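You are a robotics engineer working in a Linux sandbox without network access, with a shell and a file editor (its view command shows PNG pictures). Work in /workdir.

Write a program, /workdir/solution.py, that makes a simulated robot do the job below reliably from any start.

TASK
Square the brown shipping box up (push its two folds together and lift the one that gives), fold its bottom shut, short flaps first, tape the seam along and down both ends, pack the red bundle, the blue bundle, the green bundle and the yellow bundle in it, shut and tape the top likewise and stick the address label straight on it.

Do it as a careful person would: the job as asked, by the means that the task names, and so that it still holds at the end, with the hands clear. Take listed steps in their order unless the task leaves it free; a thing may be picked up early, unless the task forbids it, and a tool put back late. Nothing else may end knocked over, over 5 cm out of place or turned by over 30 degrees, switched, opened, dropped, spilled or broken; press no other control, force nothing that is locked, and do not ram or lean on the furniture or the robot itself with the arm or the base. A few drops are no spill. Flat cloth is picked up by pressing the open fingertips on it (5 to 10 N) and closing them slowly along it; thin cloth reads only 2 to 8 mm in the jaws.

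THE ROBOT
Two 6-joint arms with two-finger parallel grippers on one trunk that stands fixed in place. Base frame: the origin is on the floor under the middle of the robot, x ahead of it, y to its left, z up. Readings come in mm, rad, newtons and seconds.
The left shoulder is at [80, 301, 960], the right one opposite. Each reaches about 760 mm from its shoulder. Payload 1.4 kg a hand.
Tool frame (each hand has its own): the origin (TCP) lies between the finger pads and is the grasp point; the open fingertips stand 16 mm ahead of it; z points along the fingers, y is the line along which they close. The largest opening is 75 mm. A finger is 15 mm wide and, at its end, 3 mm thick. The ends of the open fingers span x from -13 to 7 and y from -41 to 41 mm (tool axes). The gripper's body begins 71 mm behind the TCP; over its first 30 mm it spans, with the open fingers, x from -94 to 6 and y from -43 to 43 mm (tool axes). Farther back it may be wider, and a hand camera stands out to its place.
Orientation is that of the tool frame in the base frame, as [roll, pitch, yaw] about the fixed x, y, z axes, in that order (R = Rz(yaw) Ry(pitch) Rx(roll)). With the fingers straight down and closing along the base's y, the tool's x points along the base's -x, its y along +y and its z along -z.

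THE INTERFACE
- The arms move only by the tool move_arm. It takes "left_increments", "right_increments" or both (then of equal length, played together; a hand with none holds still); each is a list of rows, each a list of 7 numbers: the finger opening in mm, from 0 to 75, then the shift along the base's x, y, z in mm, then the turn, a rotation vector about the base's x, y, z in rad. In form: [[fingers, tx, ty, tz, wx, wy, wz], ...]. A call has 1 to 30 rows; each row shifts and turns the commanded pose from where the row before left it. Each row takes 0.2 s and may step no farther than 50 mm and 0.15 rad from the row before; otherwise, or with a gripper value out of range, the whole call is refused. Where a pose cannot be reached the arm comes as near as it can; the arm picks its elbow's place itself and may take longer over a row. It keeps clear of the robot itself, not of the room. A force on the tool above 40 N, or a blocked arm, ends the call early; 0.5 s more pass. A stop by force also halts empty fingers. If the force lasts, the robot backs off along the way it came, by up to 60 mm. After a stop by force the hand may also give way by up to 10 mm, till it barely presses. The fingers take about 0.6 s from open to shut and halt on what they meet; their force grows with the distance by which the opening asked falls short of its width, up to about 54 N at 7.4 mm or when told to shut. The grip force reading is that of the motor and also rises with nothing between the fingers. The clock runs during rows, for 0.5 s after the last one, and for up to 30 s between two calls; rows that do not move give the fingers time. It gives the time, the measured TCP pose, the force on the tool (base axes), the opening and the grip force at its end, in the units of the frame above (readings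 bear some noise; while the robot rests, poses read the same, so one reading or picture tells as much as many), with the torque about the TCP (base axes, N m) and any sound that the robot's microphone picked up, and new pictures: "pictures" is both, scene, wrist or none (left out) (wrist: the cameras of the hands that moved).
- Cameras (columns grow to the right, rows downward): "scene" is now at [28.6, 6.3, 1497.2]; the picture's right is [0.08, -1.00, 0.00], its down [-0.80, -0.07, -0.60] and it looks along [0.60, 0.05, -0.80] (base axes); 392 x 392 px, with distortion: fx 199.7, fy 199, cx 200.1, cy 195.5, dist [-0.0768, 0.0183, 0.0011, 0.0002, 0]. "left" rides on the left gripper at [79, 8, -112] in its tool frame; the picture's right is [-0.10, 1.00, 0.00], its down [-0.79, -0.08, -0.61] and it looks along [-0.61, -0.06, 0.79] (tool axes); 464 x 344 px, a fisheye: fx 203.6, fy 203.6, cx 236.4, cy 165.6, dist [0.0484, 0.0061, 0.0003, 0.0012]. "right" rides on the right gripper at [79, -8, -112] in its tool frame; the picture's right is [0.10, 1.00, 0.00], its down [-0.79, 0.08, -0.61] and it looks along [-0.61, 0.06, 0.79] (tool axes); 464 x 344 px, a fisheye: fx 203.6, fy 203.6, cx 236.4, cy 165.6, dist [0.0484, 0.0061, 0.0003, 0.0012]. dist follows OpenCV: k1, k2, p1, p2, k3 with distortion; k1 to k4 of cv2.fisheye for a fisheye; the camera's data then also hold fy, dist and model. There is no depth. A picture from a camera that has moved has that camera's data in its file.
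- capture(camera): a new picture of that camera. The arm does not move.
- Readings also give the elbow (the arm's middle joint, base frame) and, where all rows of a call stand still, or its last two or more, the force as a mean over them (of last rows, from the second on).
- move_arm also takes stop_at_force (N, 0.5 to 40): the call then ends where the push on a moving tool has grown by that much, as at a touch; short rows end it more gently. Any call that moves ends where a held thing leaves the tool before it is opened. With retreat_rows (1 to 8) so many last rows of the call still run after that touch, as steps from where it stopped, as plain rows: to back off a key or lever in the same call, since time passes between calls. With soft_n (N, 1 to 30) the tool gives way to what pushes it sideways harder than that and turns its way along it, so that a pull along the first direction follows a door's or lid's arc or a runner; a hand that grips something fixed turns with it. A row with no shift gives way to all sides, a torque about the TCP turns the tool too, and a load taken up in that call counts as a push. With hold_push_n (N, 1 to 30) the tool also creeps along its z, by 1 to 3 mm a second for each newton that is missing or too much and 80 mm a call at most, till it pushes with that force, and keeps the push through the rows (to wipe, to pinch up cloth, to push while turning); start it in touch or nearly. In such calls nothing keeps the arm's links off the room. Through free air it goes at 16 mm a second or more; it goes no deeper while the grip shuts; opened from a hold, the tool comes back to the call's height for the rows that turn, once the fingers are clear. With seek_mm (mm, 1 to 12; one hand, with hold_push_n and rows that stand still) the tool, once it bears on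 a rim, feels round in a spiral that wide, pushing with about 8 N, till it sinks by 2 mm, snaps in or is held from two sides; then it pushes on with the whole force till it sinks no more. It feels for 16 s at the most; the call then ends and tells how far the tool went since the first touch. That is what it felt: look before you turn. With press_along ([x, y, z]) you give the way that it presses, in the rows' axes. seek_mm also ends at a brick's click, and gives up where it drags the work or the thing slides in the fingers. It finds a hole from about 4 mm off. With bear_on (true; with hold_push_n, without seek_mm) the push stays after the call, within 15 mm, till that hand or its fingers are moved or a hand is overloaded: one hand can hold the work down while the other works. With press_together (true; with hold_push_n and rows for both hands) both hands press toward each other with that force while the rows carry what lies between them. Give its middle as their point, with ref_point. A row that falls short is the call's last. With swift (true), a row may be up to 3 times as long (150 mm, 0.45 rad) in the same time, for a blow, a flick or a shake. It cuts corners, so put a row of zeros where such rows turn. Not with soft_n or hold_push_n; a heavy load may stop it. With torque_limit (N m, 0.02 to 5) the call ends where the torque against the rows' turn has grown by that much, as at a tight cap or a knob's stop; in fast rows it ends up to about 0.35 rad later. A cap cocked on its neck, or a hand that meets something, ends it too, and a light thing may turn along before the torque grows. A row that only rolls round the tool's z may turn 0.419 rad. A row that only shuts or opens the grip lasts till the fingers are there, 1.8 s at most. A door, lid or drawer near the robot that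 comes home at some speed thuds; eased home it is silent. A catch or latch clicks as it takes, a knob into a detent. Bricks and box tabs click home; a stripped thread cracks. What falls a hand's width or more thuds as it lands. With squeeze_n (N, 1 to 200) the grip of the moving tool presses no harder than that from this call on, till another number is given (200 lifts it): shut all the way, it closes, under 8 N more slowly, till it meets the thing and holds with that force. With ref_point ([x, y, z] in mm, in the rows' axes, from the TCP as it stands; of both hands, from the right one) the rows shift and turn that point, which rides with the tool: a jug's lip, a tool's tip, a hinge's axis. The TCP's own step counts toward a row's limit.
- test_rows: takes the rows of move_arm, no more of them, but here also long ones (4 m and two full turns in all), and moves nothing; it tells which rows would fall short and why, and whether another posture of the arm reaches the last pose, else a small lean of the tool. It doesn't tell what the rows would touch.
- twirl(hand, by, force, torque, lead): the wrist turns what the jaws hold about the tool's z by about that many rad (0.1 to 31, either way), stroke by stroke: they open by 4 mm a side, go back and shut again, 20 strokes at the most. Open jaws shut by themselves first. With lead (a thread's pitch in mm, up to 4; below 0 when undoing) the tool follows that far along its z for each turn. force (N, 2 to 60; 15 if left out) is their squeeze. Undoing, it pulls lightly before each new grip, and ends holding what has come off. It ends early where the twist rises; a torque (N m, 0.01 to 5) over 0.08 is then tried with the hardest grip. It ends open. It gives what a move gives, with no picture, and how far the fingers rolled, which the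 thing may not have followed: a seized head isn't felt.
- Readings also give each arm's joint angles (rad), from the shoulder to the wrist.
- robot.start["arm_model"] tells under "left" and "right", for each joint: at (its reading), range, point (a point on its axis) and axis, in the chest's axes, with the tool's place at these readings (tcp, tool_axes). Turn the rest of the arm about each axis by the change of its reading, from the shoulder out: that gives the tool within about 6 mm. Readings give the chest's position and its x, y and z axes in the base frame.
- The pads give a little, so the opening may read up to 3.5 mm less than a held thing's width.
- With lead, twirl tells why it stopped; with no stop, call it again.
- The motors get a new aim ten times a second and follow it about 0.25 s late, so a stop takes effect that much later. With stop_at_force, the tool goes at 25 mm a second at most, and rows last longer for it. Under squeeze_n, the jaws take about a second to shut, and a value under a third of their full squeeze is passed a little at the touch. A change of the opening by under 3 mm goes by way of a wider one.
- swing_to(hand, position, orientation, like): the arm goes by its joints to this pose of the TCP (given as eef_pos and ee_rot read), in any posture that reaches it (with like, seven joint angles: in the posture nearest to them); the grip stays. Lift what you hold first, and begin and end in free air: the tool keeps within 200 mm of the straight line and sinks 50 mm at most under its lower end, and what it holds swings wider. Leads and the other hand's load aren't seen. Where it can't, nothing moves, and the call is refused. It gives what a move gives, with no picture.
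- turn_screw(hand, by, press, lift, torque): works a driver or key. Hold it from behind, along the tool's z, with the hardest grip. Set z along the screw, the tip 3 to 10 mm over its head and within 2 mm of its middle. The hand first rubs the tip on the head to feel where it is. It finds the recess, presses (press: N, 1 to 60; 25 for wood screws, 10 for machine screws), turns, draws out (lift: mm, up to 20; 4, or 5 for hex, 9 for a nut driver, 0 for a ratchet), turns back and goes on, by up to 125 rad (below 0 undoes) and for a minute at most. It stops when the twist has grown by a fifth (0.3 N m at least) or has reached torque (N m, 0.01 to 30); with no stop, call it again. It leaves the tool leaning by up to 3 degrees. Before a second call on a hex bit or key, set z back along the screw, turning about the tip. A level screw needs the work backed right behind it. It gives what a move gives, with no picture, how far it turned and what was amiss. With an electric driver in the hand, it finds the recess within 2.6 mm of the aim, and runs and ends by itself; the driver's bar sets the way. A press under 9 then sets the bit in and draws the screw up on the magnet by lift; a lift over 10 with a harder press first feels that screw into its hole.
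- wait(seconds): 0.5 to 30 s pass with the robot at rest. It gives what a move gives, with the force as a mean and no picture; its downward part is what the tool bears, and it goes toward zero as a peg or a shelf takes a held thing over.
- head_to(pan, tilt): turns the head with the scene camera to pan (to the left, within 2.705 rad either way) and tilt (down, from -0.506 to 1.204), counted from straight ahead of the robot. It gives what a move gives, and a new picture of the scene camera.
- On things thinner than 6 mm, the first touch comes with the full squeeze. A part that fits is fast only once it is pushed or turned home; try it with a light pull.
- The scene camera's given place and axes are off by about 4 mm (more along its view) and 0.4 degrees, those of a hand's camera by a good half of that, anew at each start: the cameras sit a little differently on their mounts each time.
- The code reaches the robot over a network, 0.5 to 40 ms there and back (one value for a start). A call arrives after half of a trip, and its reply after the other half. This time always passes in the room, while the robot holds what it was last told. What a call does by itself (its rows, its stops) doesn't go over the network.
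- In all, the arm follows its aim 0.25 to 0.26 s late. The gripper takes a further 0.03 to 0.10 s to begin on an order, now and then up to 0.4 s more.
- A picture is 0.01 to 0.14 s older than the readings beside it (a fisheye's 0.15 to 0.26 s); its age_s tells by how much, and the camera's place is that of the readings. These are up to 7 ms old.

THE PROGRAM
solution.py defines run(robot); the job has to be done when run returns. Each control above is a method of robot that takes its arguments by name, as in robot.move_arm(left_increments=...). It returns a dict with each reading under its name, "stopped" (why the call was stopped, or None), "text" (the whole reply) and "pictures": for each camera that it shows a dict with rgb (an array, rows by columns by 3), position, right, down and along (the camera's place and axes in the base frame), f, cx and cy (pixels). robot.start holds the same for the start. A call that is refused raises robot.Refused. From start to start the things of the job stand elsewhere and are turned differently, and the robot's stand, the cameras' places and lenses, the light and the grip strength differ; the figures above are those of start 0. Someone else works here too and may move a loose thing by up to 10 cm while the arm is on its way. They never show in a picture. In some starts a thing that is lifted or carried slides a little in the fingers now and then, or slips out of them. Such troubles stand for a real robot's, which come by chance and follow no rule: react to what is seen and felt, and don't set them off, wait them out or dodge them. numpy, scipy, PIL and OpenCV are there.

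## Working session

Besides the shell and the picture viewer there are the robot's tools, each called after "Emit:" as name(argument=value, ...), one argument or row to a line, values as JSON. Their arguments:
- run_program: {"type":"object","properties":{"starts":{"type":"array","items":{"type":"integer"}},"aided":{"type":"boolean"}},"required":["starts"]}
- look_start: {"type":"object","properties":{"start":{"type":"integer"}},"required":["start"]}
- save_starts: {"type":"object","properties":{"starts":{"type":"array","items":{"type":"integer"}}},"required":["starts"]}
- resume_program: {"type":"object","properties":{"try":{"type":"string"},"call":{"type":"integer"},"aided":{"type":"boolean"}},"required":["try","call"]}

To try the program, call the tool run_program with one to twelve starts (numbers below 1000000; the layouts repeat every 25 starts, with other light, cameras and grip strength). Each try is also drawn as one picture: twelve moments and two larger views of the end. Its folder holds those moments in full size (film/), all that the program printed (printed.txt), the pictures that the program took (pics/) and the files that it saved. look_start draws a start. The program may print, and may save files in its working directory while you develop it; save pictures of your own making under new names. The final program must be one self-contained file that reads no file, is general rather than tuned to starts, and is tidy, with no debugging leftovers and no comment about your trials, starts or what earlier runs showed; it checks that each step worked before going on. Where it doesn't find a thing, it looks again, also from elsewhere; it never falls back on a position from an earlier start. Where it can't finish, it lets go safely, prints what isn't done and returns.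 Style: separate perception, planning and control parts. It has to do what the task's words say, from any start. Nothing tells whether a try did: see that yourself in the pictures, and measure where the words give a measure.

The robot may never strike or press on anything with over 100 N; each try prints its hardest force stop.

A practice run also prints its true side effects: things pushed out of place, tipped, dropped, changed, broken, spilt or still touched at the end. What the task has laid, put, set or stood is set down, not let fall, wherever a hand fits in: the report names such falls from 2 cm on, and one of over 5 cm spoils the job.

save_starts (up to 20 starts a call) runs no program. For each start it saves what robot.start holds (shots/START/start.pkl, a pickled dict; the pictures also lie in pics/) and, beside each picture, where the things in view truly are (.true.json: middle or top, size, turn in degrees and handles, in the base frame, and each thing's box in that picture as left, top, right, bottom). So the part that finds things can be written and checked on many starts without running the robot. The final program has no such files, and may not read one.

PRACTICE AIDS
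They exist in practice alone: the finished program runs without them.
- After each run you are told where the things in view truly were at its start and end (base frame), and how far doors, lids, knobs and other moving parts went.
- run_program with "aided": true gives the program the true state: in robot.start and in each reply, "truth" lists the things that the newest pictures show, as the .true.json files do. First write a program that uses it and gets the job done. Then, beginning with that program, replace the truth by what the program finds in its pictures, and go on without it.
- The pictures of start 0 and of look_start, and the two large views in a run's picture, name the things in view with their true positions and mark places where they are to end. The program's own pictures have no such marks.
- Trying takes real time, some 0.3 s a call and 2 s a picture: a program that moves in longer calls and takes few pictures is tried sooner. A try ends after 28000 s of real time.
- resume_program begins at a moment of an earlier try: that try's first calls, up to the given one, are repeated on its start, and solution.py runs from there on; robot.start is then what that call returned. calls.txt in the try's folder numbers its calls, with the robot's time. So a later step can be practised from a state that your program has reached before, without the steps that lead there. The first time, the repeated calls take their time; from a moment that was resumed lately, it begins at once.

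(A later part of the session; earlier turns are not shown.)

```bash
cd /workdir && cat src/g1_job.py
```

```text
# ============================================================================
# Control: the steps of the job
# ============================================================================
class Job(Handler):
    def __init__(self, robot):
        super().__init__(robot)
        self.loose, self.gun_home, self.label_spot = ["gun", *BUNDLES], None, None
        self.lane = self.steering = 0.0     # how far left of the seam the roller should run, and its correction

    def steps(self):
        def shutting(end):
            return [(f"folding the {end} shut", self.fold_flaps), (f"taping the {end}", self.tape)]

        return [("looking the table over", self.survey),
                ("making room", self.make_room),
                ("squaring the box up", self.square),
                ("standing the box bottom up", self.stand_up),
                *shutting("bottom"),
                ("turning the box over", self.turn_over),
                *((f"packing the {NAMES[name]}", self.pack, name) for name in BUNDLES),
                *shutting("top"),
                ("sticking the label on", self.label),
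                ("putting the tape gun back", self.put_gun_back)]

    def survey(self):
        """Find everything, and calibrate the arms on the flat box and the instruction card."""
        rig, scene = self.rig, self.scene
        self.park(*self.arms)
        rig.turn_head(0.0)
        views = self.views()
        self.eyes.survey(views[0])
        for name in NAMES:
            if not self.eyes.find(name, views):
                self.locate(name)
        for goals in self.plan.vantage_points():
            with suppress(NoRoom):
                rig.travel(goals)
                views += [rig.view(hand) for hand in HANDS]
        self.park(*self.arms)
        calibration = Calibration(rig.arms, views, scene.box.foot, scene.places["leaflet"])
        if np.median(calibration.agreement) < 0.6 or calibration.agreement[0] < 0.5:
            raise Trouble("the cameras' views of the box don't agree")
        rig.adopt(calibration)
        foot, scene.places["leaflet"] = calibration.things(calibration.values)
        scene.put("box", foot)
        views = self.views()
        scene.places["table"] = find_table(views[0])
        for name in NAMES:
            self.eyes.find(name, views)
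        self.eyes.lit_card, self.gun_home = self.eyes.brightness(views[0], scene.box), scene.frame("gun")

    def make_room(self):
        """Clear the things from around the flat box, and slide it to where both hands reach it well."""
        self.locate("box")
        foot = self.plan.squaring_place()
        self.clear(self.plan.work_zone() + self.plan.squaring_zone(foot), self.loose)
        for _ in range(3):
            if near(self.scene.box.foot, foot, 16, 0.07):
                return
            self.drag("box", self.approach("box", self.plan.slide, foot), 7)
            self.scene.box = self.scene.box.changed(shear=min(self.scene.box.shear, 10))    # the hands flatten it
            self.locate("box", *self.arms)
        raise Trouble("the flat box doesn't slide")

    def square(self):
        """Push the folds together, lift the right one, and bend the walls past square so that they stay there."""
        if self.scene.box.shear > Carton.FLAT:
            if self.is_square():
                return
            self.make_room()
        plan = self.approach("box", self.plan.squaring)
        box, flat = self.scene.box, self.scene.box.raised(Carton.FLAT)
        self.left.push_point, self.right.push_point = TIP, FOLD_FINGER - 8 * EZ
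        self.reach(plan, box.foot, 0.15, rest=1)
        self.rig.settle(*self.arms)
        self.reach(plan, box.foot, step=8)
        if box.shear < 27:
            self.scene.box = flat.raised(15)
            self.open_folds(flat)
        self.overbend(flat)
        if not self.is_square():
            raise Trouble("the box doesn't stay square")

    def is_square(self):
        return 72 < self.eyes.shear(self.views(), [self.scene.box.raised(angle) for angle in (85, 50, 15)]) < 120

    def open_folds(self, flat):
        """The creases give only to a hard push. It has to ease as they do, or the box would snap open."""
        for giving in (7, 11):
            stages = [(2, 0), (2, 28)], [(giving, 28)], [(15, 17), (22, 11), (32, 7), (45, 4)]      # shear, push
            for stage, step in zip(stages, (5, 4, 7)):
                self.rig.move({self.left: [bracing(flat, n) for _, n in stage],
                               self.right: [lifting(flat, *stop) for stop in stage]}, step, rest=3)
            if self.eyes.shear(self.views(), [flat.raised(angle) for angle in (10, 40)]) > 27:
                return
            self.rig.move({self.right: [lifting(flat, angle, 4) for angle in (30, 15, 2)]}, 12)
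        self.scene.box = flat
        raise Trouble("the box doesn't open")

    def overbend(self, flat):
        rig, left, right = self.rig, self.left, self.right
        rising = [lifting(flat, angle, 2) for angle in range(54, 100, 9) if angle > self.scene.box.shear]
        rig.move({left: bracing(flat, 2), right: [*rising, lifting(flat, 100, 1, 3)]}, 12)
        rig.withdraw(left, *np.array([(-10, 45, 50), (-60, 190, 150)]) @ flat.foot[:3, :3].T)
        rig.move({right: [lifting(flat, angle, 1, 2) for angle in range(105, 136, 5)]}, 12)
        rig.wait(4)
        easing_off = zip(range(130, 79, -10), (8, 12, 12, 15, 26, 45))
        rig.move({right: [lifting(flat, angle, up=up) for angle, up in easing_off]}, 10)
        rig.withdraw(right, (-50, -120, 20))

    def stand_up(self):
        if not self.scene.box.upright:
            self.clear(self.plan.work_zone() + self.plan.turning_zone(self.scene.box.foot), self.loose)
            self.quarter_turn([(self.plan.folding_place @ pose(R=rz(90)), -8), *self.plan.feet(9)])

    def true_up(self):
        """With both ends open the box skews easily, and would then collapse. A squeeze by open hands sets it square."""
        scene, place, across = self.scene, self.plan.folding_place, pose(R=rz(90))
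        self.locate("box")
        for remaining in reversed(range(4)):
            skew = self.eyes.shear(self.views(), [scene.box.settled().changed(shear=a) for a in (90, 76, 104)]) - 90
            if not remaining or abs(skew) < 5 and near(scene.box.foot, place, 25, 0.08):
                break
            scene.box = scene.box.changed(foot=scene.box.foot @ across, stance=rz(-90))
            with suppress(NoRoom):
                self.tip(0, [(place @ across, 0)])
        scene.box = scene.box.changed(shear=90.0)

    def turn_over(self):
        """Two quarter turns bring the taped bottom down."""
        feet = self.plan.feet(0)
        self.clear(self.plan.work_zone() + self.plan.turning_zone(feet[0][0]), self.loose)
        while self.scene.box.lower != Carton.SHUT:
            if abs(self.scene.box.yaw) > 10:
                self.tip(0, feet)
            self.quarter_turn(feet)

    def quarter_turn(self, feet):
        with suppress(NoRoom):
            return self.tip(90, feet)
        self.tip(0, self.plan.turning_feet(feet))
        self.tip(90, feet)

    def tip(self, angle, feet):
        """Squeeze the box between the hands, turn it and set it down."""
        plan = self.approach("box", self.plan.turn, angle, feet)
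        before = self.scene.box
        self.reach(plan, before.foot, step=7)
        for arm in self.arms:
            arm.push_point = NAIL
        for way in ([before.foot], plan.way):
            self.rig.move({t.arm: [(t.at(frame), -7.5 * t.arm.side * frame[:3, 1]) for frame in way]
                           for t in plan.touches}, 13, rest=2)
        self.rig.press({arm: EASE for arm in self.arms}, rest=2)
        self.scene.box = plan.result
        self.reach(plan, plan.way[-1], 1)
        if angle and not self.eyes.turned(self.views()[0], plan.result, before.changed(foot=feet[0][0])):
            raise Trouble("the box didn't turn with the hands")

    def bring_box(self, feet, leeway=(32, 0.15)):
        """See to it that the upright box stands near the first of the feet, or at least on one of them."""
        self.locate("box")
        if not near(self.scene.box.foot, feet[0][0], *leeway):
            if self.scene.box.upper == Carton.SHUT:
                self.tip(0, feet)
            else:
                self.swing(feet[0][0])

    def swing(self, foot, *bends):
        """Pinch a flap, bend it to one of these angles, if any, and turn the box by it."""
        rig, left, right = self.rig, self.left, self.right
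        plan = self.approach("box", self.plan.swing, foot, bends)
        box = self.scene.box
        self.reach(plan, box.foot, rest=1)
        rig.jaws({left: SHUT}, rows=4)
        if not 1 < left.width < 8:
            raise Trouble(f"the jaws shut to {left.width:.0f} mm on the flap")
        self.scene.box = plan.result.changed(foot=blend(box.foot, foot, 0.5))
        if bends:
            rig.move({left: plan.way[1:5]}, 12, rest=6)
        if right.push.any():
            rig.withdraw(right, *np.array([(20, 0, 40), (150, 0, 50)]) @ box.foot[:3, :3].T)
        rig.move({left: plan.way[5:-1]}, 20, rest=2)
        self.scene.box = plan.result
        rig.jaws({left: plan.touches[0].width})
        rig.move({left: plan.way[-1]}, 20)

    def stroke(self, plan, arm, angles, newtons):
        """The stops that take a hand with its flap through angles, pushing so hard at each."""
        box, (k, posing) = self.scene.box, plan.result[arm]
        arm.push_point = RIGHT_NAIL if arm.grip else NAIL
        return [(box.foot @ posing(a), -n * (box.foot @ box.flap(k, a))[:3, 0])
                for a, n in np.broadcast(angles, newtons)]

    def fold(self, plan, strokes, step=12, rest=2):
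        self.rig.move({arm: self.stroke(plan, arm, *strokes[arm]) for arm in plan.arms if arm in strokes},
                      step, rest=rest)

    def on_flap(self, arm, k):
        """At what angle the fingertips stand about a flap's hinge, and how far from it."""
        out, _, up = apply(inv(self.scene.box.foot @ self.scene.box.flap(k, 0)) @ arm.pose, arm.push_point)
        return deg(math.atan2(-out, up)), math.hypot(out, up)

    def note_flap(self, k, angle):
        self.scene.box = self.scene.box.bent(k, angle)

    def fold_flaps(self):
        """A long flap jams on short ones that spring up, so it is tucked over them while a hand keeps them down."""
        along = self.plan.taping_feet
        if self.scene.packed and self.scene.box.upper == Carton.OPEN:
            with suppress(NoRoom):      # the box has stood on this flap; leaning in, it would block the short ones
                self.swing(self.scene.box.foot, -14)
        if self.scene.box.upper[2] < 34:
            self.fold_short_flaps()
            self.swing(along[0][0], 72, 69, 66, 62)
        self.bring_box(along, (45, 0.2))
        self.fold_long_flaps()

    def fold_short_flaps(self):
        """Crease the short flaps as far as the contents allow. The right hand stays on its flap."""
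        left, right = self.arms
        if self.scene.box.upper == self.scene.box.lower == Carton.OPEN:
            self.true_up()
        self.bring_box([(self.plan.folding_place, 0)], (32, 0.1))
        limit, firmly = (103, 7) if self.scene.packed else (152, 3.5)
        jobs = {right: (0, -8, limit)} if self.scene.box.upper[2] else {left: (1, -8, 152), right: (0, -8, limit)}
        plan = self.approach("box", self.plan.flaps, jobs)
        for k in (0, 1):
            self.note_flap(k, 88)
        angles = np.arange(2, 153, 10)
        newtons = np.interp(angles, (0, 55), (0, 3.5))
        self.fold(plan, {left: (angles, newtons),
                         right: (np.minimum(angles, limit), np.where(angles > limit, firmly, newtons))})
        self.rig.wait(4)
        short = [arm for arm, (k, *_) in jobs.items() if self.on_flap(arm, k)[0] < (88, 132)[k]]
        angles = np.arange(140, 50, -12)
        self.fold(plan, {left: (angles, 0), right: (np.clip(angles, 100, limit), firmly / 2)}, 15, 0)
        if short:
            raise Trouble(f"the {short[0].name} short flap doesn't fold far enough")

    def fold_long_flaps(self):
        """Crease the long flaps in turn. The left hand stays astride its edge, so the right can't shove the box."""
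        rig, left, right, rests = self.rig, self.left, self.right, self.scene.box.upper
        plan = self.approach("box", self.plan.flaps, {left: (2, rests[2] - 8, 90), right: (3, rests[3] - 8, 90)})
        self.fold(plan, {left: ([rests[2]], 0), right: ([rests[3]], 0)}, rest=0)
        self.fold(plan, {left: (np.linspace(rests[2], 90, 8), np.linspace(1, 8, 8))})
        self.check_long_flap(left, 2)
        stops = self.stroke(plan, right, np.linspace(rests[3], 90, 12), [3, *np.linspace(5, 8, 11)])
        astride = self.stroke(plan, left, [90], 0)[0][0]
        rig.move({left: (astride, -11 * EZ)})
        rig.move({right: stops, left: [(astride, push * (-0.8, -0.8, 0) - 11 * EZ) for _, push in stops]}, 12, rest=2)
        self.check_long_flap(right, 3)
        rig.wait(3)
        self.fold(plan, dict.fromkeys(self.arms, (range(90, 20, -10), (4, 2, 1, 0, 0, 0, 0))), 15, 0)

    def check_long_flap(self, arm, k):
        self.locate("box")
        angle, radius = self.on_flap(arm, k)
        if abs(angle - 90) > 19 or not 35 < radius < 92:
            self.note_flap(k, 0.8 * self.scene.box.upper[k])
            for arm in self.arms:
                self.rig.withdraw(arm, self.scene.box.foot[:3, :3] @ (0, 70 * arm.side, 60))
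            raise Trouble("a long flap jams")
        self.note_flap(k, Carton.AJAR[k])

    def lay_gun_flat(self):
        """Turn a fallen gun back onto its side plate."""
        for _ in range(5):
            self.seek_fallen_gun()
            if self.scene.gun_stance == 0:
                return
            self.shift("gun", [])
        raise Trouble("the tape gun can't be laid the right way up")

    def take_gun(self):
        """Take the gun the way round that taping needs; turn it on the table first if that is out of reach."""
        self.lay_gun_flat()
        for zone in (self.plan.work_zone(), [], []):
            with suppress(NoRoom):
                return self.pick("gun", self.plan.take_gun)
            with suppress(NoRoom):
                self.shift("gun", zone, for_use=True)
        return self.pick("gun", self.plan.take_gun)

    def hold_down(self, plan, newtons):
        self.left.push_point = NAIL
        touch, foot = plan.touches[0], self.scene.box.foot
        ajar = self.scene.box.upper != Carton.SHUT
        self.rig.move({self.left: [touch.at(foot, 0.65), (touch.at(foot, 0.35), -EZ * 6 * ajar),
                                   (touch.at(foot), -EZ * 10 * ajar), (touch.at(foot), -EZ * newtons)]},
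                      8, rest=2)
        self.scene.box = self.scene.box.changed(upper=Carton.SHUT)

    def roll(self, *stops, step=7):
        """Take the roller through stops (along the seam, height, tilt, push along, push down); tell what was heard."""
        box, arm = self.scene.box, self.right
        self.rig.heard, arm.push_point = "", apply(inv(arm.grasp), ROLLER)
        lane = box.foot @ pose(EY * (self.lane + self.steering))
        self.rig.move({arm: [(lane @ rolling(box, *stop) @ arm.grasp, -ahead * lane[:3, 0] - down * EZ)
                             for *stop, ahead, down in stops]}, step, rest=2)
        return self.rig.heard

    def lay(self, along_seam, tilt):
        """Roll on along the lid. If the tape isn't heard coming off the roll, press harder and to either side."""
        arm, lane = self.right, self.lane
        for self.lane, push in ((lane, 9), (lane + 7, 10), (lane - 7, 11), (lane, 11)):
            heard = self.roll((along_seam, 12, tilt, 0, push))
            if "snap" in heard:
                raise Trouble("the tape parted too early")
            astray = apply(inv(self.scene.box.foot) @ arm.pose @ inv(arm.grasp), ROLLER)[1] - self.lane
            self.steering -= np.clip(0.7 * astray, -5, 5)
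            if "rip" in heard:
                return

    def tape(self):
        """Lay one strip up the far end, along the seam and down the near end."""
        if self.seam_is_taped():
            return
        self.bring_box(self.plan.taping_feet, (32, 0.15) if self.plan.can_tape() else (5, 0.03))
        if not self.right.thing:
            self.take_gun()
        self.start_strip()
        self.finish_strip()
        self.park(self.left)
        self.set_aside(self.right)
        if not self.seam_is_taped():
            raise Trouble("the tape doesn't cover the whole seam")

    def seam_is_taped(self):
        """Whether it is, all along. Even a bit of tape at its far end keeps the flaps shut."""
        self.scene.box = self.scene.box.changed(upper=Carton.AJAR)
        self.park(*self.arms)
        self.scene.box = self.scene.box.changed(upper=Carton.SHUT)
        self.locate("box")
        taped = self.eyes.tape(self.views()[0], self.scene.box)
        if not taped[1:4].all():
            self.scene.box = self.scene.box.changed(upper=Carton.AJAR)
        return taped.mean() > 0.9 and taped[-1]

    def start_strip(self):
        """While the left hand holds the flaps down, roll up the far end and a short way along the seam."""
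        rig, right = self.rig, self.right
        waiting = shifted(rolling(self.scene.box, -168, 20, 78), (0, -60, 0))
        rig.travel({right: self.scene.box.foot @ waiting @ right.grasp})
        self.hold_down(self.approach("box", self.plan.hold), 17)
        self.locate("box", self.left)
        self.check_grasp(right)
        self.lane = self.steering = 0
        self.roll((-165, 10, 87, 0, 0), (-160, -46, 87, 0, 0), step=20)
        rig.settle(right)
        for self.lane, height, push in ((1, -46, 6.5), (1, -38, 7.5), (-11, -40, 7.5), (13, -40, 7.5)):
            if "rip" in self.roll((-148, height, 87, 0, 0), (-136, height, 87, 0, 0), (-136, height, 87, push, 0)):
                break
        else:
            raise Trouble("the tape doesn't take hold on the box's end")
        self.roll((-136, -17, 87, 6.5, 0), (-136, -16, 87, 0, 0))
        self.steering = 7
        self.roll((-140, -4, 85, 0, 0), (-140, 30, 70, 0, 0), (-110, 32, 58, 0, 0), (-110, 20, 55, 0, 0),
                  (-110, 12, 55, 0, 1), (-110, 12, 55, 0, 9), step=12)
        self.lay(-64, 55)
        self.roll((-68, 12, 55, 0, 3))

    def finish_strip(self):
        """The left hand makes way and holds the box beside the seam; roll on, down the near end, and part the tape."""
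        rig, left, foot = self.rig, self.left, self.scene.box.foot
        beside = self.plan.hold(beside=True)
        rig.move({left: [(shifted(left.goal, foot[:3, :3] @ way), -EZ * newtons)
                         for way, newtons in (((-8, 0, 0), 3), ((-45, 15, 8), 0), ((-55, 120, 35), 0))]}, 20)
        left.grip = beside.touches[0].width
        rig.travel({left: beside.touches[0].at(foot, 1)})
        self.hold_down(beside, 10)
        for along_seam, tilt in ((0, 50), (55, 46), (110, 42)):
            self.lay(along_seam, tilt)
        self.steering *= 0.4
        self.roll((116, 14, 40, 0, 2), (135, 14, 40, 0, 0), (155, 10, 40, 0, 0), (150, -14, 40, 0, 0))
        rig.press({left: -17 * EZ})
        self.roll((136, -14, 40, 0, 0), (136, -14, 40, -7, 0))
        for self.lane, push in ((self.lane, 7), (self.lane + 8, 8.5), (self.lane - 8, 8.5)):
            if "rip" in self.roll((136, -56, 40, -push, 0)):
                break
        else:
            raise Trouble("the tape doesn't stick to the box's near end")
        self.roll((136, -56, 40, 0, 0))
        rig.move({self.right: self.plan.parting()}, 15)
        rig.withdraw(left, (0, 40, 60))

    def gun_is_back(self, *arms):
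        self.locate("gun", *arms)
        return near(self.scene.frame("gun"), self.gun_home, 40, 0.25)

    def put_gun_back(self):
        self.lay_gun_flat()
        self.park(*self.arms)
        if self.gun_is_back():
            return
        self.locate("box")
        if not self.plan.gun_returns(self.gun_home):
            self.tip(0, self.plan.feet(0, aside=70))
        plan = self.pick("gun", lambda: self.plan.move("gun", self.plan.gun_returns(self.gun_home)))
        self.put(plan)
        if not self.gun_is_back(self.right):
            raise Trouble("the tape gun isn't back in its place")
        self.park(*self.arms)

    def lay_ready(self, name):
        """Shift a bundle to where it can be taken for packing. If it is hemmed in, first shift what lies nearest."""
        zone = [Block(self.plan.packing_place, (290, 240, 400))]
        with suppress(NoRoom):
            return self.shift(name, zone, for_use=True)
        for neighbour in self.plan.neighbours(name):
            with suppress(NoRoom):
                if neighbour == "box":
                    self.swing(self.plan.feet(0, aside=-25)[0][0])
                else:
                    self.shift(neighbour, zone + [Drum(self.scene.frame(name), (260, 260, 200))])
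                return self.shift(name, zone, for_use=True)
        raise Trouble(f"the {NAMES[name]} is out of the hand's reach")

    def pack(self, name):
        self.park(*self.arms)
        if self.scene.knows(name) or not self.slipped_in(name):
            self.take_bundle(name)
            self.lower_bundle(name)
        self.loose.remove(name)

    def slipped_in(self, name):
        """Whether a bundle that was lost on the way lies in the box."""
        self.locate("box")
        with suppress(NoRoom):
            self.rig.travel({self.left: self.plan.peering()})
            self.eyes.packed(name, self.rig.view("left"))
        self.park(self.left)
        return name in self.scene.packed

    def take_bundle(self, name):
        for _ in range(6):
            self.bring_box([(self.plan.packing_place, 0)])
            with suppress(NoRoom):
                return self.pick(name, self.plan.take_for_packing, name)
            self.lay_ready(name)
        raise Trouble(f"the {NAMES[name]} can't be taken so that it fits into the box")

    def lower_bundle(self, name):
        rig, arm = self.rig, self.left
        rig.travel({arm: self.scene.box.foot @ choose(self.plan.lowering(arm.grasp), "lower the bundle")[0]})
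        self.locate("box", arm)
        way = [self.scene.box.foot @ T for T in choose(self.plan.lowering(arm.grasp), "lower the bundle")]
        rig.move({arm: way[0]})
        rig.settle(arm)
        rig.move({arm: way[1:-1]}, 20, rest=1)
        rig.settle(arm, rounds=1)
        rig.move({arm: shifted(way[-1], -EZ)}, 10, rest=2)
        place = arm.pose @ inv(arm.grasp)
        self.release(arm, arm.width + 10)
        rig.move({arm: way[-2::-1]}, 20, rest=1)
        if not self.eyes.packed(name, rig.view(arm.name), pose(place[:3, 3], rz(bearing(place[:3, 0])))):
            raise Trouble(f"the {NAMES[name]} doesn't show in the box")

    def label(self):
        """Peel the label off its feeder and stick it on one half of the lid, along the seam."""
        if not self.label_spot:
            if not self.right.thing:
                self.peel()
            self.stick()
        self.press_label(*self.label_spot)
        self.locate("box")
        wanted = self.scene.box.foot @ self.scene.box.lid @ pose(EY * self.label_spot[0])
        seen = self.eyes.label(self.views(), wanted)
        if seen is None or gap(seen, wanted)[0] > 40:
            self.label_spot = None
            raise Trouble("the label doesn't show on the lid")
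        if gap(seen, wanted)[1] > rad(10):
            raise Spoilt("the label isn't straight")

    def peel(self):
        rig, arm = self.rig, self.right
        self.park(*self.arms)
        self.locate("box")
        for _ in range(3):
            if not self.plan.label_plans(self.scene.box, self.plan.peelings("gun")):
                self.tip(0, self.plan.label_feet())
                self.locate("box")
        round_feeder = [Drum(self.scene.frame("feeder"), (420, 420, 200))]
        for remedy in (self.put_gun_back, partial(self.shift, "gun", round_feeder)):
            if not self.plan.label_plans(self.scene.box, self.plan.peelings()):
                with suppress(NoRoom):
                    remedy()
        plan = self.approach("feeder", self.plan.take_label)
        self.reach(plan, self.scene.frame("feeder"), step=8, rest=1)
        rig.settle(arm)
        rig.jaws({arm: SHUT}, rows=5)
        rig.move({arm: [shifted(arm.goal, EZ * up) for up in (8, 50, 110)]}, 7)
        arm.carry("label", plan.result)
        if not self.eyes.label_taken(self.views(arm)):
            arm.carry(None)
            raise Trouble("the label is still on its feeder")

    def stick(self):
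        """Lay the label's far end on the lid, and hold it there while the jaws slide off."""
        rig, left, right, box, grasp = self.rig, self.left, self.right, self.scene.box, self.right.grasp
        side, slope, turn = best_few(self.plan.sticking(box, grasp), 1, -np.inf)[0][1]
        rig.travel({right: laying(box, side, slope, 110) @ grasp,
                    left: self.plan.smoothing(30, side + 120, turn).at(box.foot, 2)})
        self.locate("box", left)
        box = self.scene.box
        rig.move({right: laying(box, side, slope, 100) @ grasp})
        rig.settle(right)
        rig.move({right: [laying(box, side, slope, h) @ grasp for h in (70, 55, 40, 28, 15)]}, 5, rest=2)
        self.smooth(30, side, turn)
        right.carry(None)
        self.label_spot = side, turn
        rig.jaws({right: 8}, rows=4)
        for stop, step in zip(slipping_off(right.goal), (4, 10)):
            rig.move({right: stop}, step, rest=1)
        rig.withdraw(left, EZ * 40)

    def press_label(self, side, turn):
        self.park(*self.arms)
        self.rig.travel({self.left: self.plan.smoothing(0, side, turn).at(self.scene.box.foot, 1)})
        for x in (0, -32):
            self.smooth(x, side, turn)
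        self.rig.withdraw(self.left, EZ * 50)
        self.park(self.left)

    def smooth(self, *spot):
        arm, touch, foot = self.left, self.plan.smoothing(*spot), self.scene.box.foot
        arm.grip, arm.push_point = touch.width, NAIL
        self.rig.move({arm: [(arm.goal, EASE), shifted(arm.goal, EZ * 25 * arm.push.any()), touch.at(foot, 1)]}, 15)
        self.rig.move({arm: [touch.at(foot), (touch.at(foot), -9 * EZ)]}, 6, rest=4)


def run(robot):
    job = Job(robot)
    steps = job.steps()
    for k, (_, step, *args) in enumerate(steps):
        try:
            job.attempt(step, *args)
        except Exception as trouble:        # whatever it is, the hands must not stay on the work
            print(f"Giving up: {trouble}. Not done: {'; '.join(s[0] for s in steps[k:])}.")
            job.let_go()
            return
    print("The box is packed, taped and labelled.")
```

```bash
cd /workdir && cat src/e1_box.py && cat src/c3_eyes.py
```

```text
# ============================================================================
# Planning: squaring and turning the box
# ============================================================================
FOLD_STOP = placed((-20, 207, -1), rx(-40) @ DOWN, TIP)     # the shut left hand at the flat box's left fold
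FOLD_FINGER = vec(0, -OPEN / 2, 16)                         # the right hand's fingertip behind the right fold


def fold_lift(shear, up=0.0):
    """The open right hand astride the right fold, in the flat box's frame, when the box is raised to that shear."""
    c, s = math.cos(rad(shear)), math.sin(rad(shear))
    point = (np.interp(shear, (30, 90), (-20, -8)), -35 - 170 * c - 4 * s,
             up + 170 * s - np.interp(shear, (14, 40), (5, 13)))
    return placed(point, ry(-np.interp(shear, (30, 90), (0, 30))) @ rx(13) @ DOWN, FOLD_FINGER)


def lifting(flat, shear, newtons=0.0, down=0.0, up=0.0):
    """The right hand's pose and push at the fold of a box that lay flat there."""
    return flat.foot @ fold_lift(shear, up), flat.foot[:3, :3] @ (0, newtons, -down)


def bracing(flat, newtons):
    """The left hand's pose and push against it."""
    return flat.foot @ FOLD_STOP, flat.foot[:3, :3] @ (0, -newtons, -3 - newtons / 20)


class BoxPlanner(TablePlanner):
    """Adds what is done to the box as a whole."""

    def squaring(self):
        box = self.scene.box
        flat = inv(box.foot) @ box.raised(Carton.FLAT).foot
        return Plan([Touch(self.left, flat @ shifted(FOLD_STOP, EY * 10), SHUT, (0, 5, 60)),
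                     Touch(self.right, flat @ shifted(fold_lift(box.shear), EY * -10), OPEN, (0, 0, 70))])

    def squaring_place(self):
        """Where the flat box is best squared up."""
        now, fixed = self.scene.box.foot, self.scene.only(*self.FIXED)
        nearest = max(440, self.scene.places["table"][0, 3] + 100)
        options = []
        for x, y, yaw in product((0, 20, 40, -15, -30), range(-80, 101, 20), (0, 8, -6)):
            foot = pose((nearest + x, y, TABLE), rz(yaw))
            room = clearance(apply(np.array(between(now, foot, 6)), footprint(FLAT_BOX.parts)), 0, fixed)
            if room[1:].min() > min(room[0] - 1, 10):
                cost = 0.03 * (max(x, -20 * x) + abs(y + 20)) + 0.3 * max(yaw, -6 * yaw)
                options.append((foot, 0.02 * gap(now, foot)[0] + cost, [
                    Sweep(self.left, [foot @ FOLD_STOP], SHUT, fixed),
                    Sweep(self.right, [foot @ fold_lift(a) for a in (2, 30, 60, 90, 115, 138)], OPEN, fixed)]))
        return choose(options, "square the box up")

    @property
    def folding_place(self):
        return pose(self.spot(max(self.station[0], 458), -5, 135), rz(-78))

    def work_zone(self):
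        """The part of the table that the box and the hands need once it is square."""
        return [Drum(self.station, (350, 350, 200)), Block(self.station + (20, 0, 0), (180, 480, 200)),
                Block(self.folding_place, (265, 195, 200))]

    def squaring_zone(self, foot):
        flat = [Block(frame, (290, 425, 200)) for frame in between(self.scene.box.foot, foot, 5)[1:]]
        hands = [Block(foot @ pose((-15, 265, 0)), (220, 120, 200)), Block(foot @ pose((0, -235, 0)), (180, 60, 200))]
        return flat + hands + self.turning_zone(foot @ FLAT_BOX.raised(90).foot)

    @staticmethod
    def turning_zone(foot):
        return [Block(foot @ pose((-20, 0, 0)), (115, 630, 200))]

    def slide(self, foot):
        """Both hands press on the flat box and draw it to a place."""
        now = self.scene.box.foot
        way = between(now, foot, 5)

        def options(arm):
            for x, y, pitch, turn in product((0, -35), (110, 150), (20, 28, GRIPPING), (0, -25 * arm.side)):
                point = (x, y * arm.side, 11 - 3 * arm.side * y / 205)
                touch = Touch(arm, placed(point, rz(turn) @ ry(-pitch) @ DOWN, NAIL), 40)
                touch.away[2] += 170 * math.sin(rad(self.scene.box.shear - Carton.FLAT))
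                poses = [touch.at(now, 1), *(touch.at(frame) for frame in way), touch.at(foot, 1)]
                yield touch, 0.05 * (pitch + abs(x)), self.sweeps(arm, poses, touch.width, "box")

        return Plan([choose(options(arm), "slide the flat box") for arm in (self.left, self.right)], way[1:])

    def feet(self, yaw, aside=0.0, ahead=0.0):
        """Places at and about the station, with their costs."""
        return [(pose(self.station + (x + ahead, y + aside, 0), rz(yaw)), 0.2 * math.hypot(x, y))
                for x, y in ((0, 0), (-20, 0), (20, 0), (0, -30), (0, 30))]

    def turn(self, angle, feet):
        for _, plan in sorted(self.turns(self.scene.box, angle, feet), key=lambda o: -o[0]):
            return plan
        raise NoRoom("there is no room or reach to turn the box")

    def turning_feet(self, ends):
        """Where the box could stand for a quarter turn."""
        return [(foot, cost) for foot, cost in self.feet(0) + self.feet(0, aside=70)
                if any(self.turns(self.scene.box.changed(foot=foot), 90, ends))]

    def turns(self, box, angle, feet):
        """Ways (merit, plan) to squeeze the box, tip it away from the robot by the angle, and set it on a foot.

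        The hands take it near the side that goes up, so that it hangs right even if it pivots on the fingertips.
        """
        depth, half, _ = np.abs(box.stance) @ (box.LENGTH, box.WIDTH, box.HEIGHT - box.CARD) / 2
        middle = apply(box.middle, EZ * 13.5 * ((box.lower == box.SHUT) * 2.3 - (box.upper == box.SHUT)))
        if angle:
            middle -= (min(60, depth - 15), 0, 4)
        shares = np.linspace(0, 1, 7)
        for (foot, cost), pivot in product(feet, (0, 10, 20) if angle else [0]):
            boxes = [box.changed(foot=blend(box.foot, foot, s), stance=ry(angle * s) @ box.stance) for s in shares]
            resting = [b.foot @ b.middle @ inv(box.middle) @ placed(middle, ry(-pivot * s), middle)
                       for b, s in zip(boxes, shares)]
            way = [box.foot, *(shifted(frame, EZ * 14 * (angle > 0)) for frame in resting), resting[-1]]
            best = [best_few(self.squeezes(arm, middle + EY * half * arm.side, way, angle), 1)
                    for arm in (self.left, self.right)]
            room = clearance(apply(np.array(way[2:]), footprint(box.parts)), 0, self.scene.blocks("box", "table")).min()
            if all(best) and room > 3:
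                (a, left), (b, right) = best[0][0], best[1][0]
                yield min(a, b, room) - cost - pivot / 2, Plan([left, right], way[1:], boxes[-1].settled())

    def squeezes(self, arm, point, way, angle):
        manners = [(pitch, -EX, NAIL, abs(pitch - 23)) for pitch in (10, 15, 19, 23, 27, 33, 42, 55)]
        if not angle:
            manners += [(pitch, EX, KNUCKLE, 0) for pitch in (30, 45, 60, 75, 90)]
        for slant, (pitch, camera, edge, cost) in product((20, 27, GRIPPING, 44)[:3 if angle else 4], manners):
            fingers = (math.sin(rad(slant)), -arm.side * math.cos(rad(slant)), 0)
            axes = ry(pitch) @ rx(3 * arm.side * (angle > 0)) @ aim(fingers, camera)
            touch = Touch(arm, placed(point, axes, edge), 20 if angle else 66, (0, 30 * arm.side, 0))
            poses = [touch.at(way[0], 1), *(touch.at(frame) for frame in way), touch.at(way[-1], 1)]
            yield touch, 0.1 * (abs(slant - 31) + (cost if angle else 90 - pitch)) + 12 * (slant > GRIPPING), [
                *self.sweeps(arm, poses, touch.width, "box"),
                Sweep(arm, poses[1:2], touch.width, self.scene.only("box"), allow=ROOMY)]


# ============================================================================
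# Perception: keeping the scene up to date
# ============================================================================
class Eyes:
    """Finds the things in views and notes them in the scene."""
    # where on the table a thing is sought: height of its frame, middle and half size of the region, turns
    REGIONS = {"box": ((260, 0, 0), (400, 520), range(-45, 46, 5)),
               "gun": ((300, -300, 29), (380, 420), range(0, 360, 10)),
               "feeder": ((250, -370, 75), (300, 270), range(-60, 61, 10)),
               **{colour: ((300, 230, 17), (340, 460), range(0, 360, 15)) for colour in BUNDLES}}
    SURE = {"box": 0.7, "gun": 0.45, "feeder": 0.72, **{colour: 0.42 for colour in BUNDLES}}

    def __init__(self, scene):
        self.scene, self.lit_card = scene, None

    def survey(self, view):
        """Find the furniture, in a view that the arms keep out of."""
        self.scene.places.update(table=find_table(view), leaflet=find_leaflet(view))

    def find(self, name, views, behind=()):
        """Fit a thing where it is thought to be, else search for it. Gives the sighting, if there is one."""
        scene = self.scene
        if name == "gun" and scene.gun_stance is None:
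            return self.find_fallen_gun(views)
        parts, others = scene.parts(name), scene.blocks(name, "table", *behind)
        middle, half, turns = self.REGIONS[name]
        around, expected = scene.places["table"] @ pose(middle), None
        if scene.knows(name):
            expected = Sighting(views, lambda: parts, scene.frame(name), others)
            if name == "box":
                around, half = scene.frame(name), (380, 380)

        def credible(sighting):
            hidden = expected and expected.shown < 0.6
            strayed = expected and gap(sighting.place, scene.frame(name))[0] > 130
            return sighting.shown > 0.5 and scene.on_table(sighting.place) and not (strayed and hidden)

        sightings = [expected] if expected else []
        confirmed = expected and expected.worth > self.SURE[name] + 0.12 and (
            name == "box" or expected.shown > 0.6 and gap(expected.place, scene.frame(name))[0] < 25)
        if not confirmed:
            guesses = [place for view in views for place in likely_places(view, parts, around, half, turns, others)]
            sightings += filter(credible, (Sighting(views, lambda: parts, guess, others) for guess in guesses))
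        best = max(sightings, key=lambda s: s.worth * (0.5 + 0.5 * s.shown) + 0.08 * (s is expected), default=None)
        stayed = name in BUNDLES and best is expected is not None and near(best.place, scene.frame(name), 12, 0.2)
        if not best or best.worth < (0.26 if stayed else self.SURE[name]):      # a hand's shadow greys a bundle
            return None
        if name == "feeder":        # its own shadow skews its outline, but not the label's
            best.place[:3, :3] = Sighting(views, lambda: [LABEL], best.place).place[:3, :3]
        scene.put(name, best.place)
        return best

    def find_fallen_gun(self, views):
        scene, found = self.scene, {}
        for scene.gun_stance in range(len(GUN_STANCES)):
            scene.places.pop("gun", None)
            if sighting := self.find("gun", views, ["leaflet"]):
                found[scene.gun_stance] = sighting
        scene.gun_stance = max(found, key=lambda stance: found[stance].explains, default=None)
        if found:
            scene.put("gun", found[scene.gun_stance].place)
        return found.get(scene.gun_stance)

    def brightness(self, view, box):
        """Of the box's top, against the table's."""
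        height = max(part.corners()[:, 2].max() for part in box.parts)
        top = apply(box.foot, lattice(range(-60, 61, 10), range(-60, 61, 10), [height]))
        table = apply(self.scene.places["table"], lattice(range(30, 400, 20), range(-600, 600, 20), [0]))
        return np.divide(*(np.median(view.sample(points[None]).mean(-1)) for points in (top, table)))

    def turned(self, view, after, before):
        """Whether the box was turned. Its outlines are alike, but an open end looks dark, and a shut one taped."""
        def fit(box):
            sighting = Sighting([view], lambda: box.parts, box.foot, self.scene.blocks("box", "table"))
            box = box.changed(foot=sighting.place)
            lit = ramp(self.brightness(view, box) / self.lit_card, 0.98, 1.14)
            if box.upright and box.upper == box.SHUT:
                return sighting.worth + 0.2 * ramp(self.tape(view, box).mean(), 0.3, 0.8), box
            return sighting.worth + 0.06 * (1 - lit if box.upright else lit), box

        worths, boxes = zip(*map(fit, (after, before)))
        best = int(worths[1] > worths[0] + 0.03)
        self.scene.box = boxes[best]
        return not best

    @staticmethod
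    def grasp(arm, views):
        """The tool's pose in the frame of what it holds, which may have slid between the pads."""
        pads = pose(R=rx(90))
        parts = [part.at(inv(pads)) for part in arm.held]
        sighting = Sighting(views, lambda: parts, arm.pose @ pads)
        return arm.grasp @ pads @ inv(sighting.place) @ arm.pose if sighting.worth > 0.4 else arm.grasp

    def packed(self, name, view, guess=None):
        """Whether a bundle's band shows in the box. If so, the bundle's place there is noted."""
        foot, layer = self.scene.box.foot, len(self.scene.packed) // 2
        patch = Patch(view, foot @ pose(EZ * (42 + 34 * layer)), (115, 80), 2.0)
        band = np.argwhere(cv2.erode(np.uint8(patch.evidence(name) > 0), np.ones((3, 3))))[:, ::-1]
        if len(band) * patch.pitch ** 2 < 350:
            return False
        if guess is None:
            guess = patch.frame @ pose((*(patch.corner + patch.pitch * np.median(band, axis=0)), -17))
        self.scene.packed[name] = inv(foot) @ Sighting([view], lambda: PARTS[name], guess).place
        return True

    @staticmethod
    def tape(view, box):
        """Where tape shows over the seam: at points from the lid's far end on, and last on the near wall."""
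        seam = np.vstack([lattice(np.arange(110, -111, -10), [0], [0]),
                          lattice([-box.LENGTH / 2], [0], (-14, -24, -34))])
        points = apply(box.foot @ box.lid, seam[:, None] + np.outer((-6, 6, -65, -50, 50, 65), EY))
        red, green, _ = np.moveaxis(view.sample(points, view.balanced), -1, 0) + 1
        redder = (red / green)[:, :2].min(1) / np.median((red / green)[:, 2:], axis=1)
        return np.r_[redder[:-3] > 1.12, redder[-3:].mean() > 1.035]        # seen at a slant, it looks pale

    def label_taken(self, views):
        """Whether the feeder's top shows dark where the label lay."""
        points = apply(self.scene.frame("feeder"), lattice(range(-10, 51, 10), range(-25, 26, 10), [0]))[None]
        return sum(np.sum(np.sign(view.sample(points).mean(-1) - 0.85 * np.median(view.rgb[view.clear > 0]))
                          * view.sample(points, view.clear)) for view in views) <= 0

    @staticmethod
    def label(views, guess):
        """The label's frame, if it shows near the guess."""
        sighting = Sighting(views, lambda: [LABEL], guess)
        return sighting.place if sighting.worth > 0.5 else None

    def shear(self, views, guesses):
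        """Fit the box with the angle between its walls left open, from the best of some guessed boxes."""
        def fit(box):
            return Sighting(views, lambda angle: sheared(angle).parts, box.foot, others, [box.shear], [4])

        def sheared(angle):
            return guesses[0].changed(shear=np.clip(angle, Carton.FLAT, Carton.OVERBENT))

        others = self.scene.blocks("box", "table")
        best = max(map(fit, guesses), key=lambda s: s.worth)
        self.scene.box = sheared(*best.unknowns).changed(foot=best.place)
        return self.scene.box.shear
```

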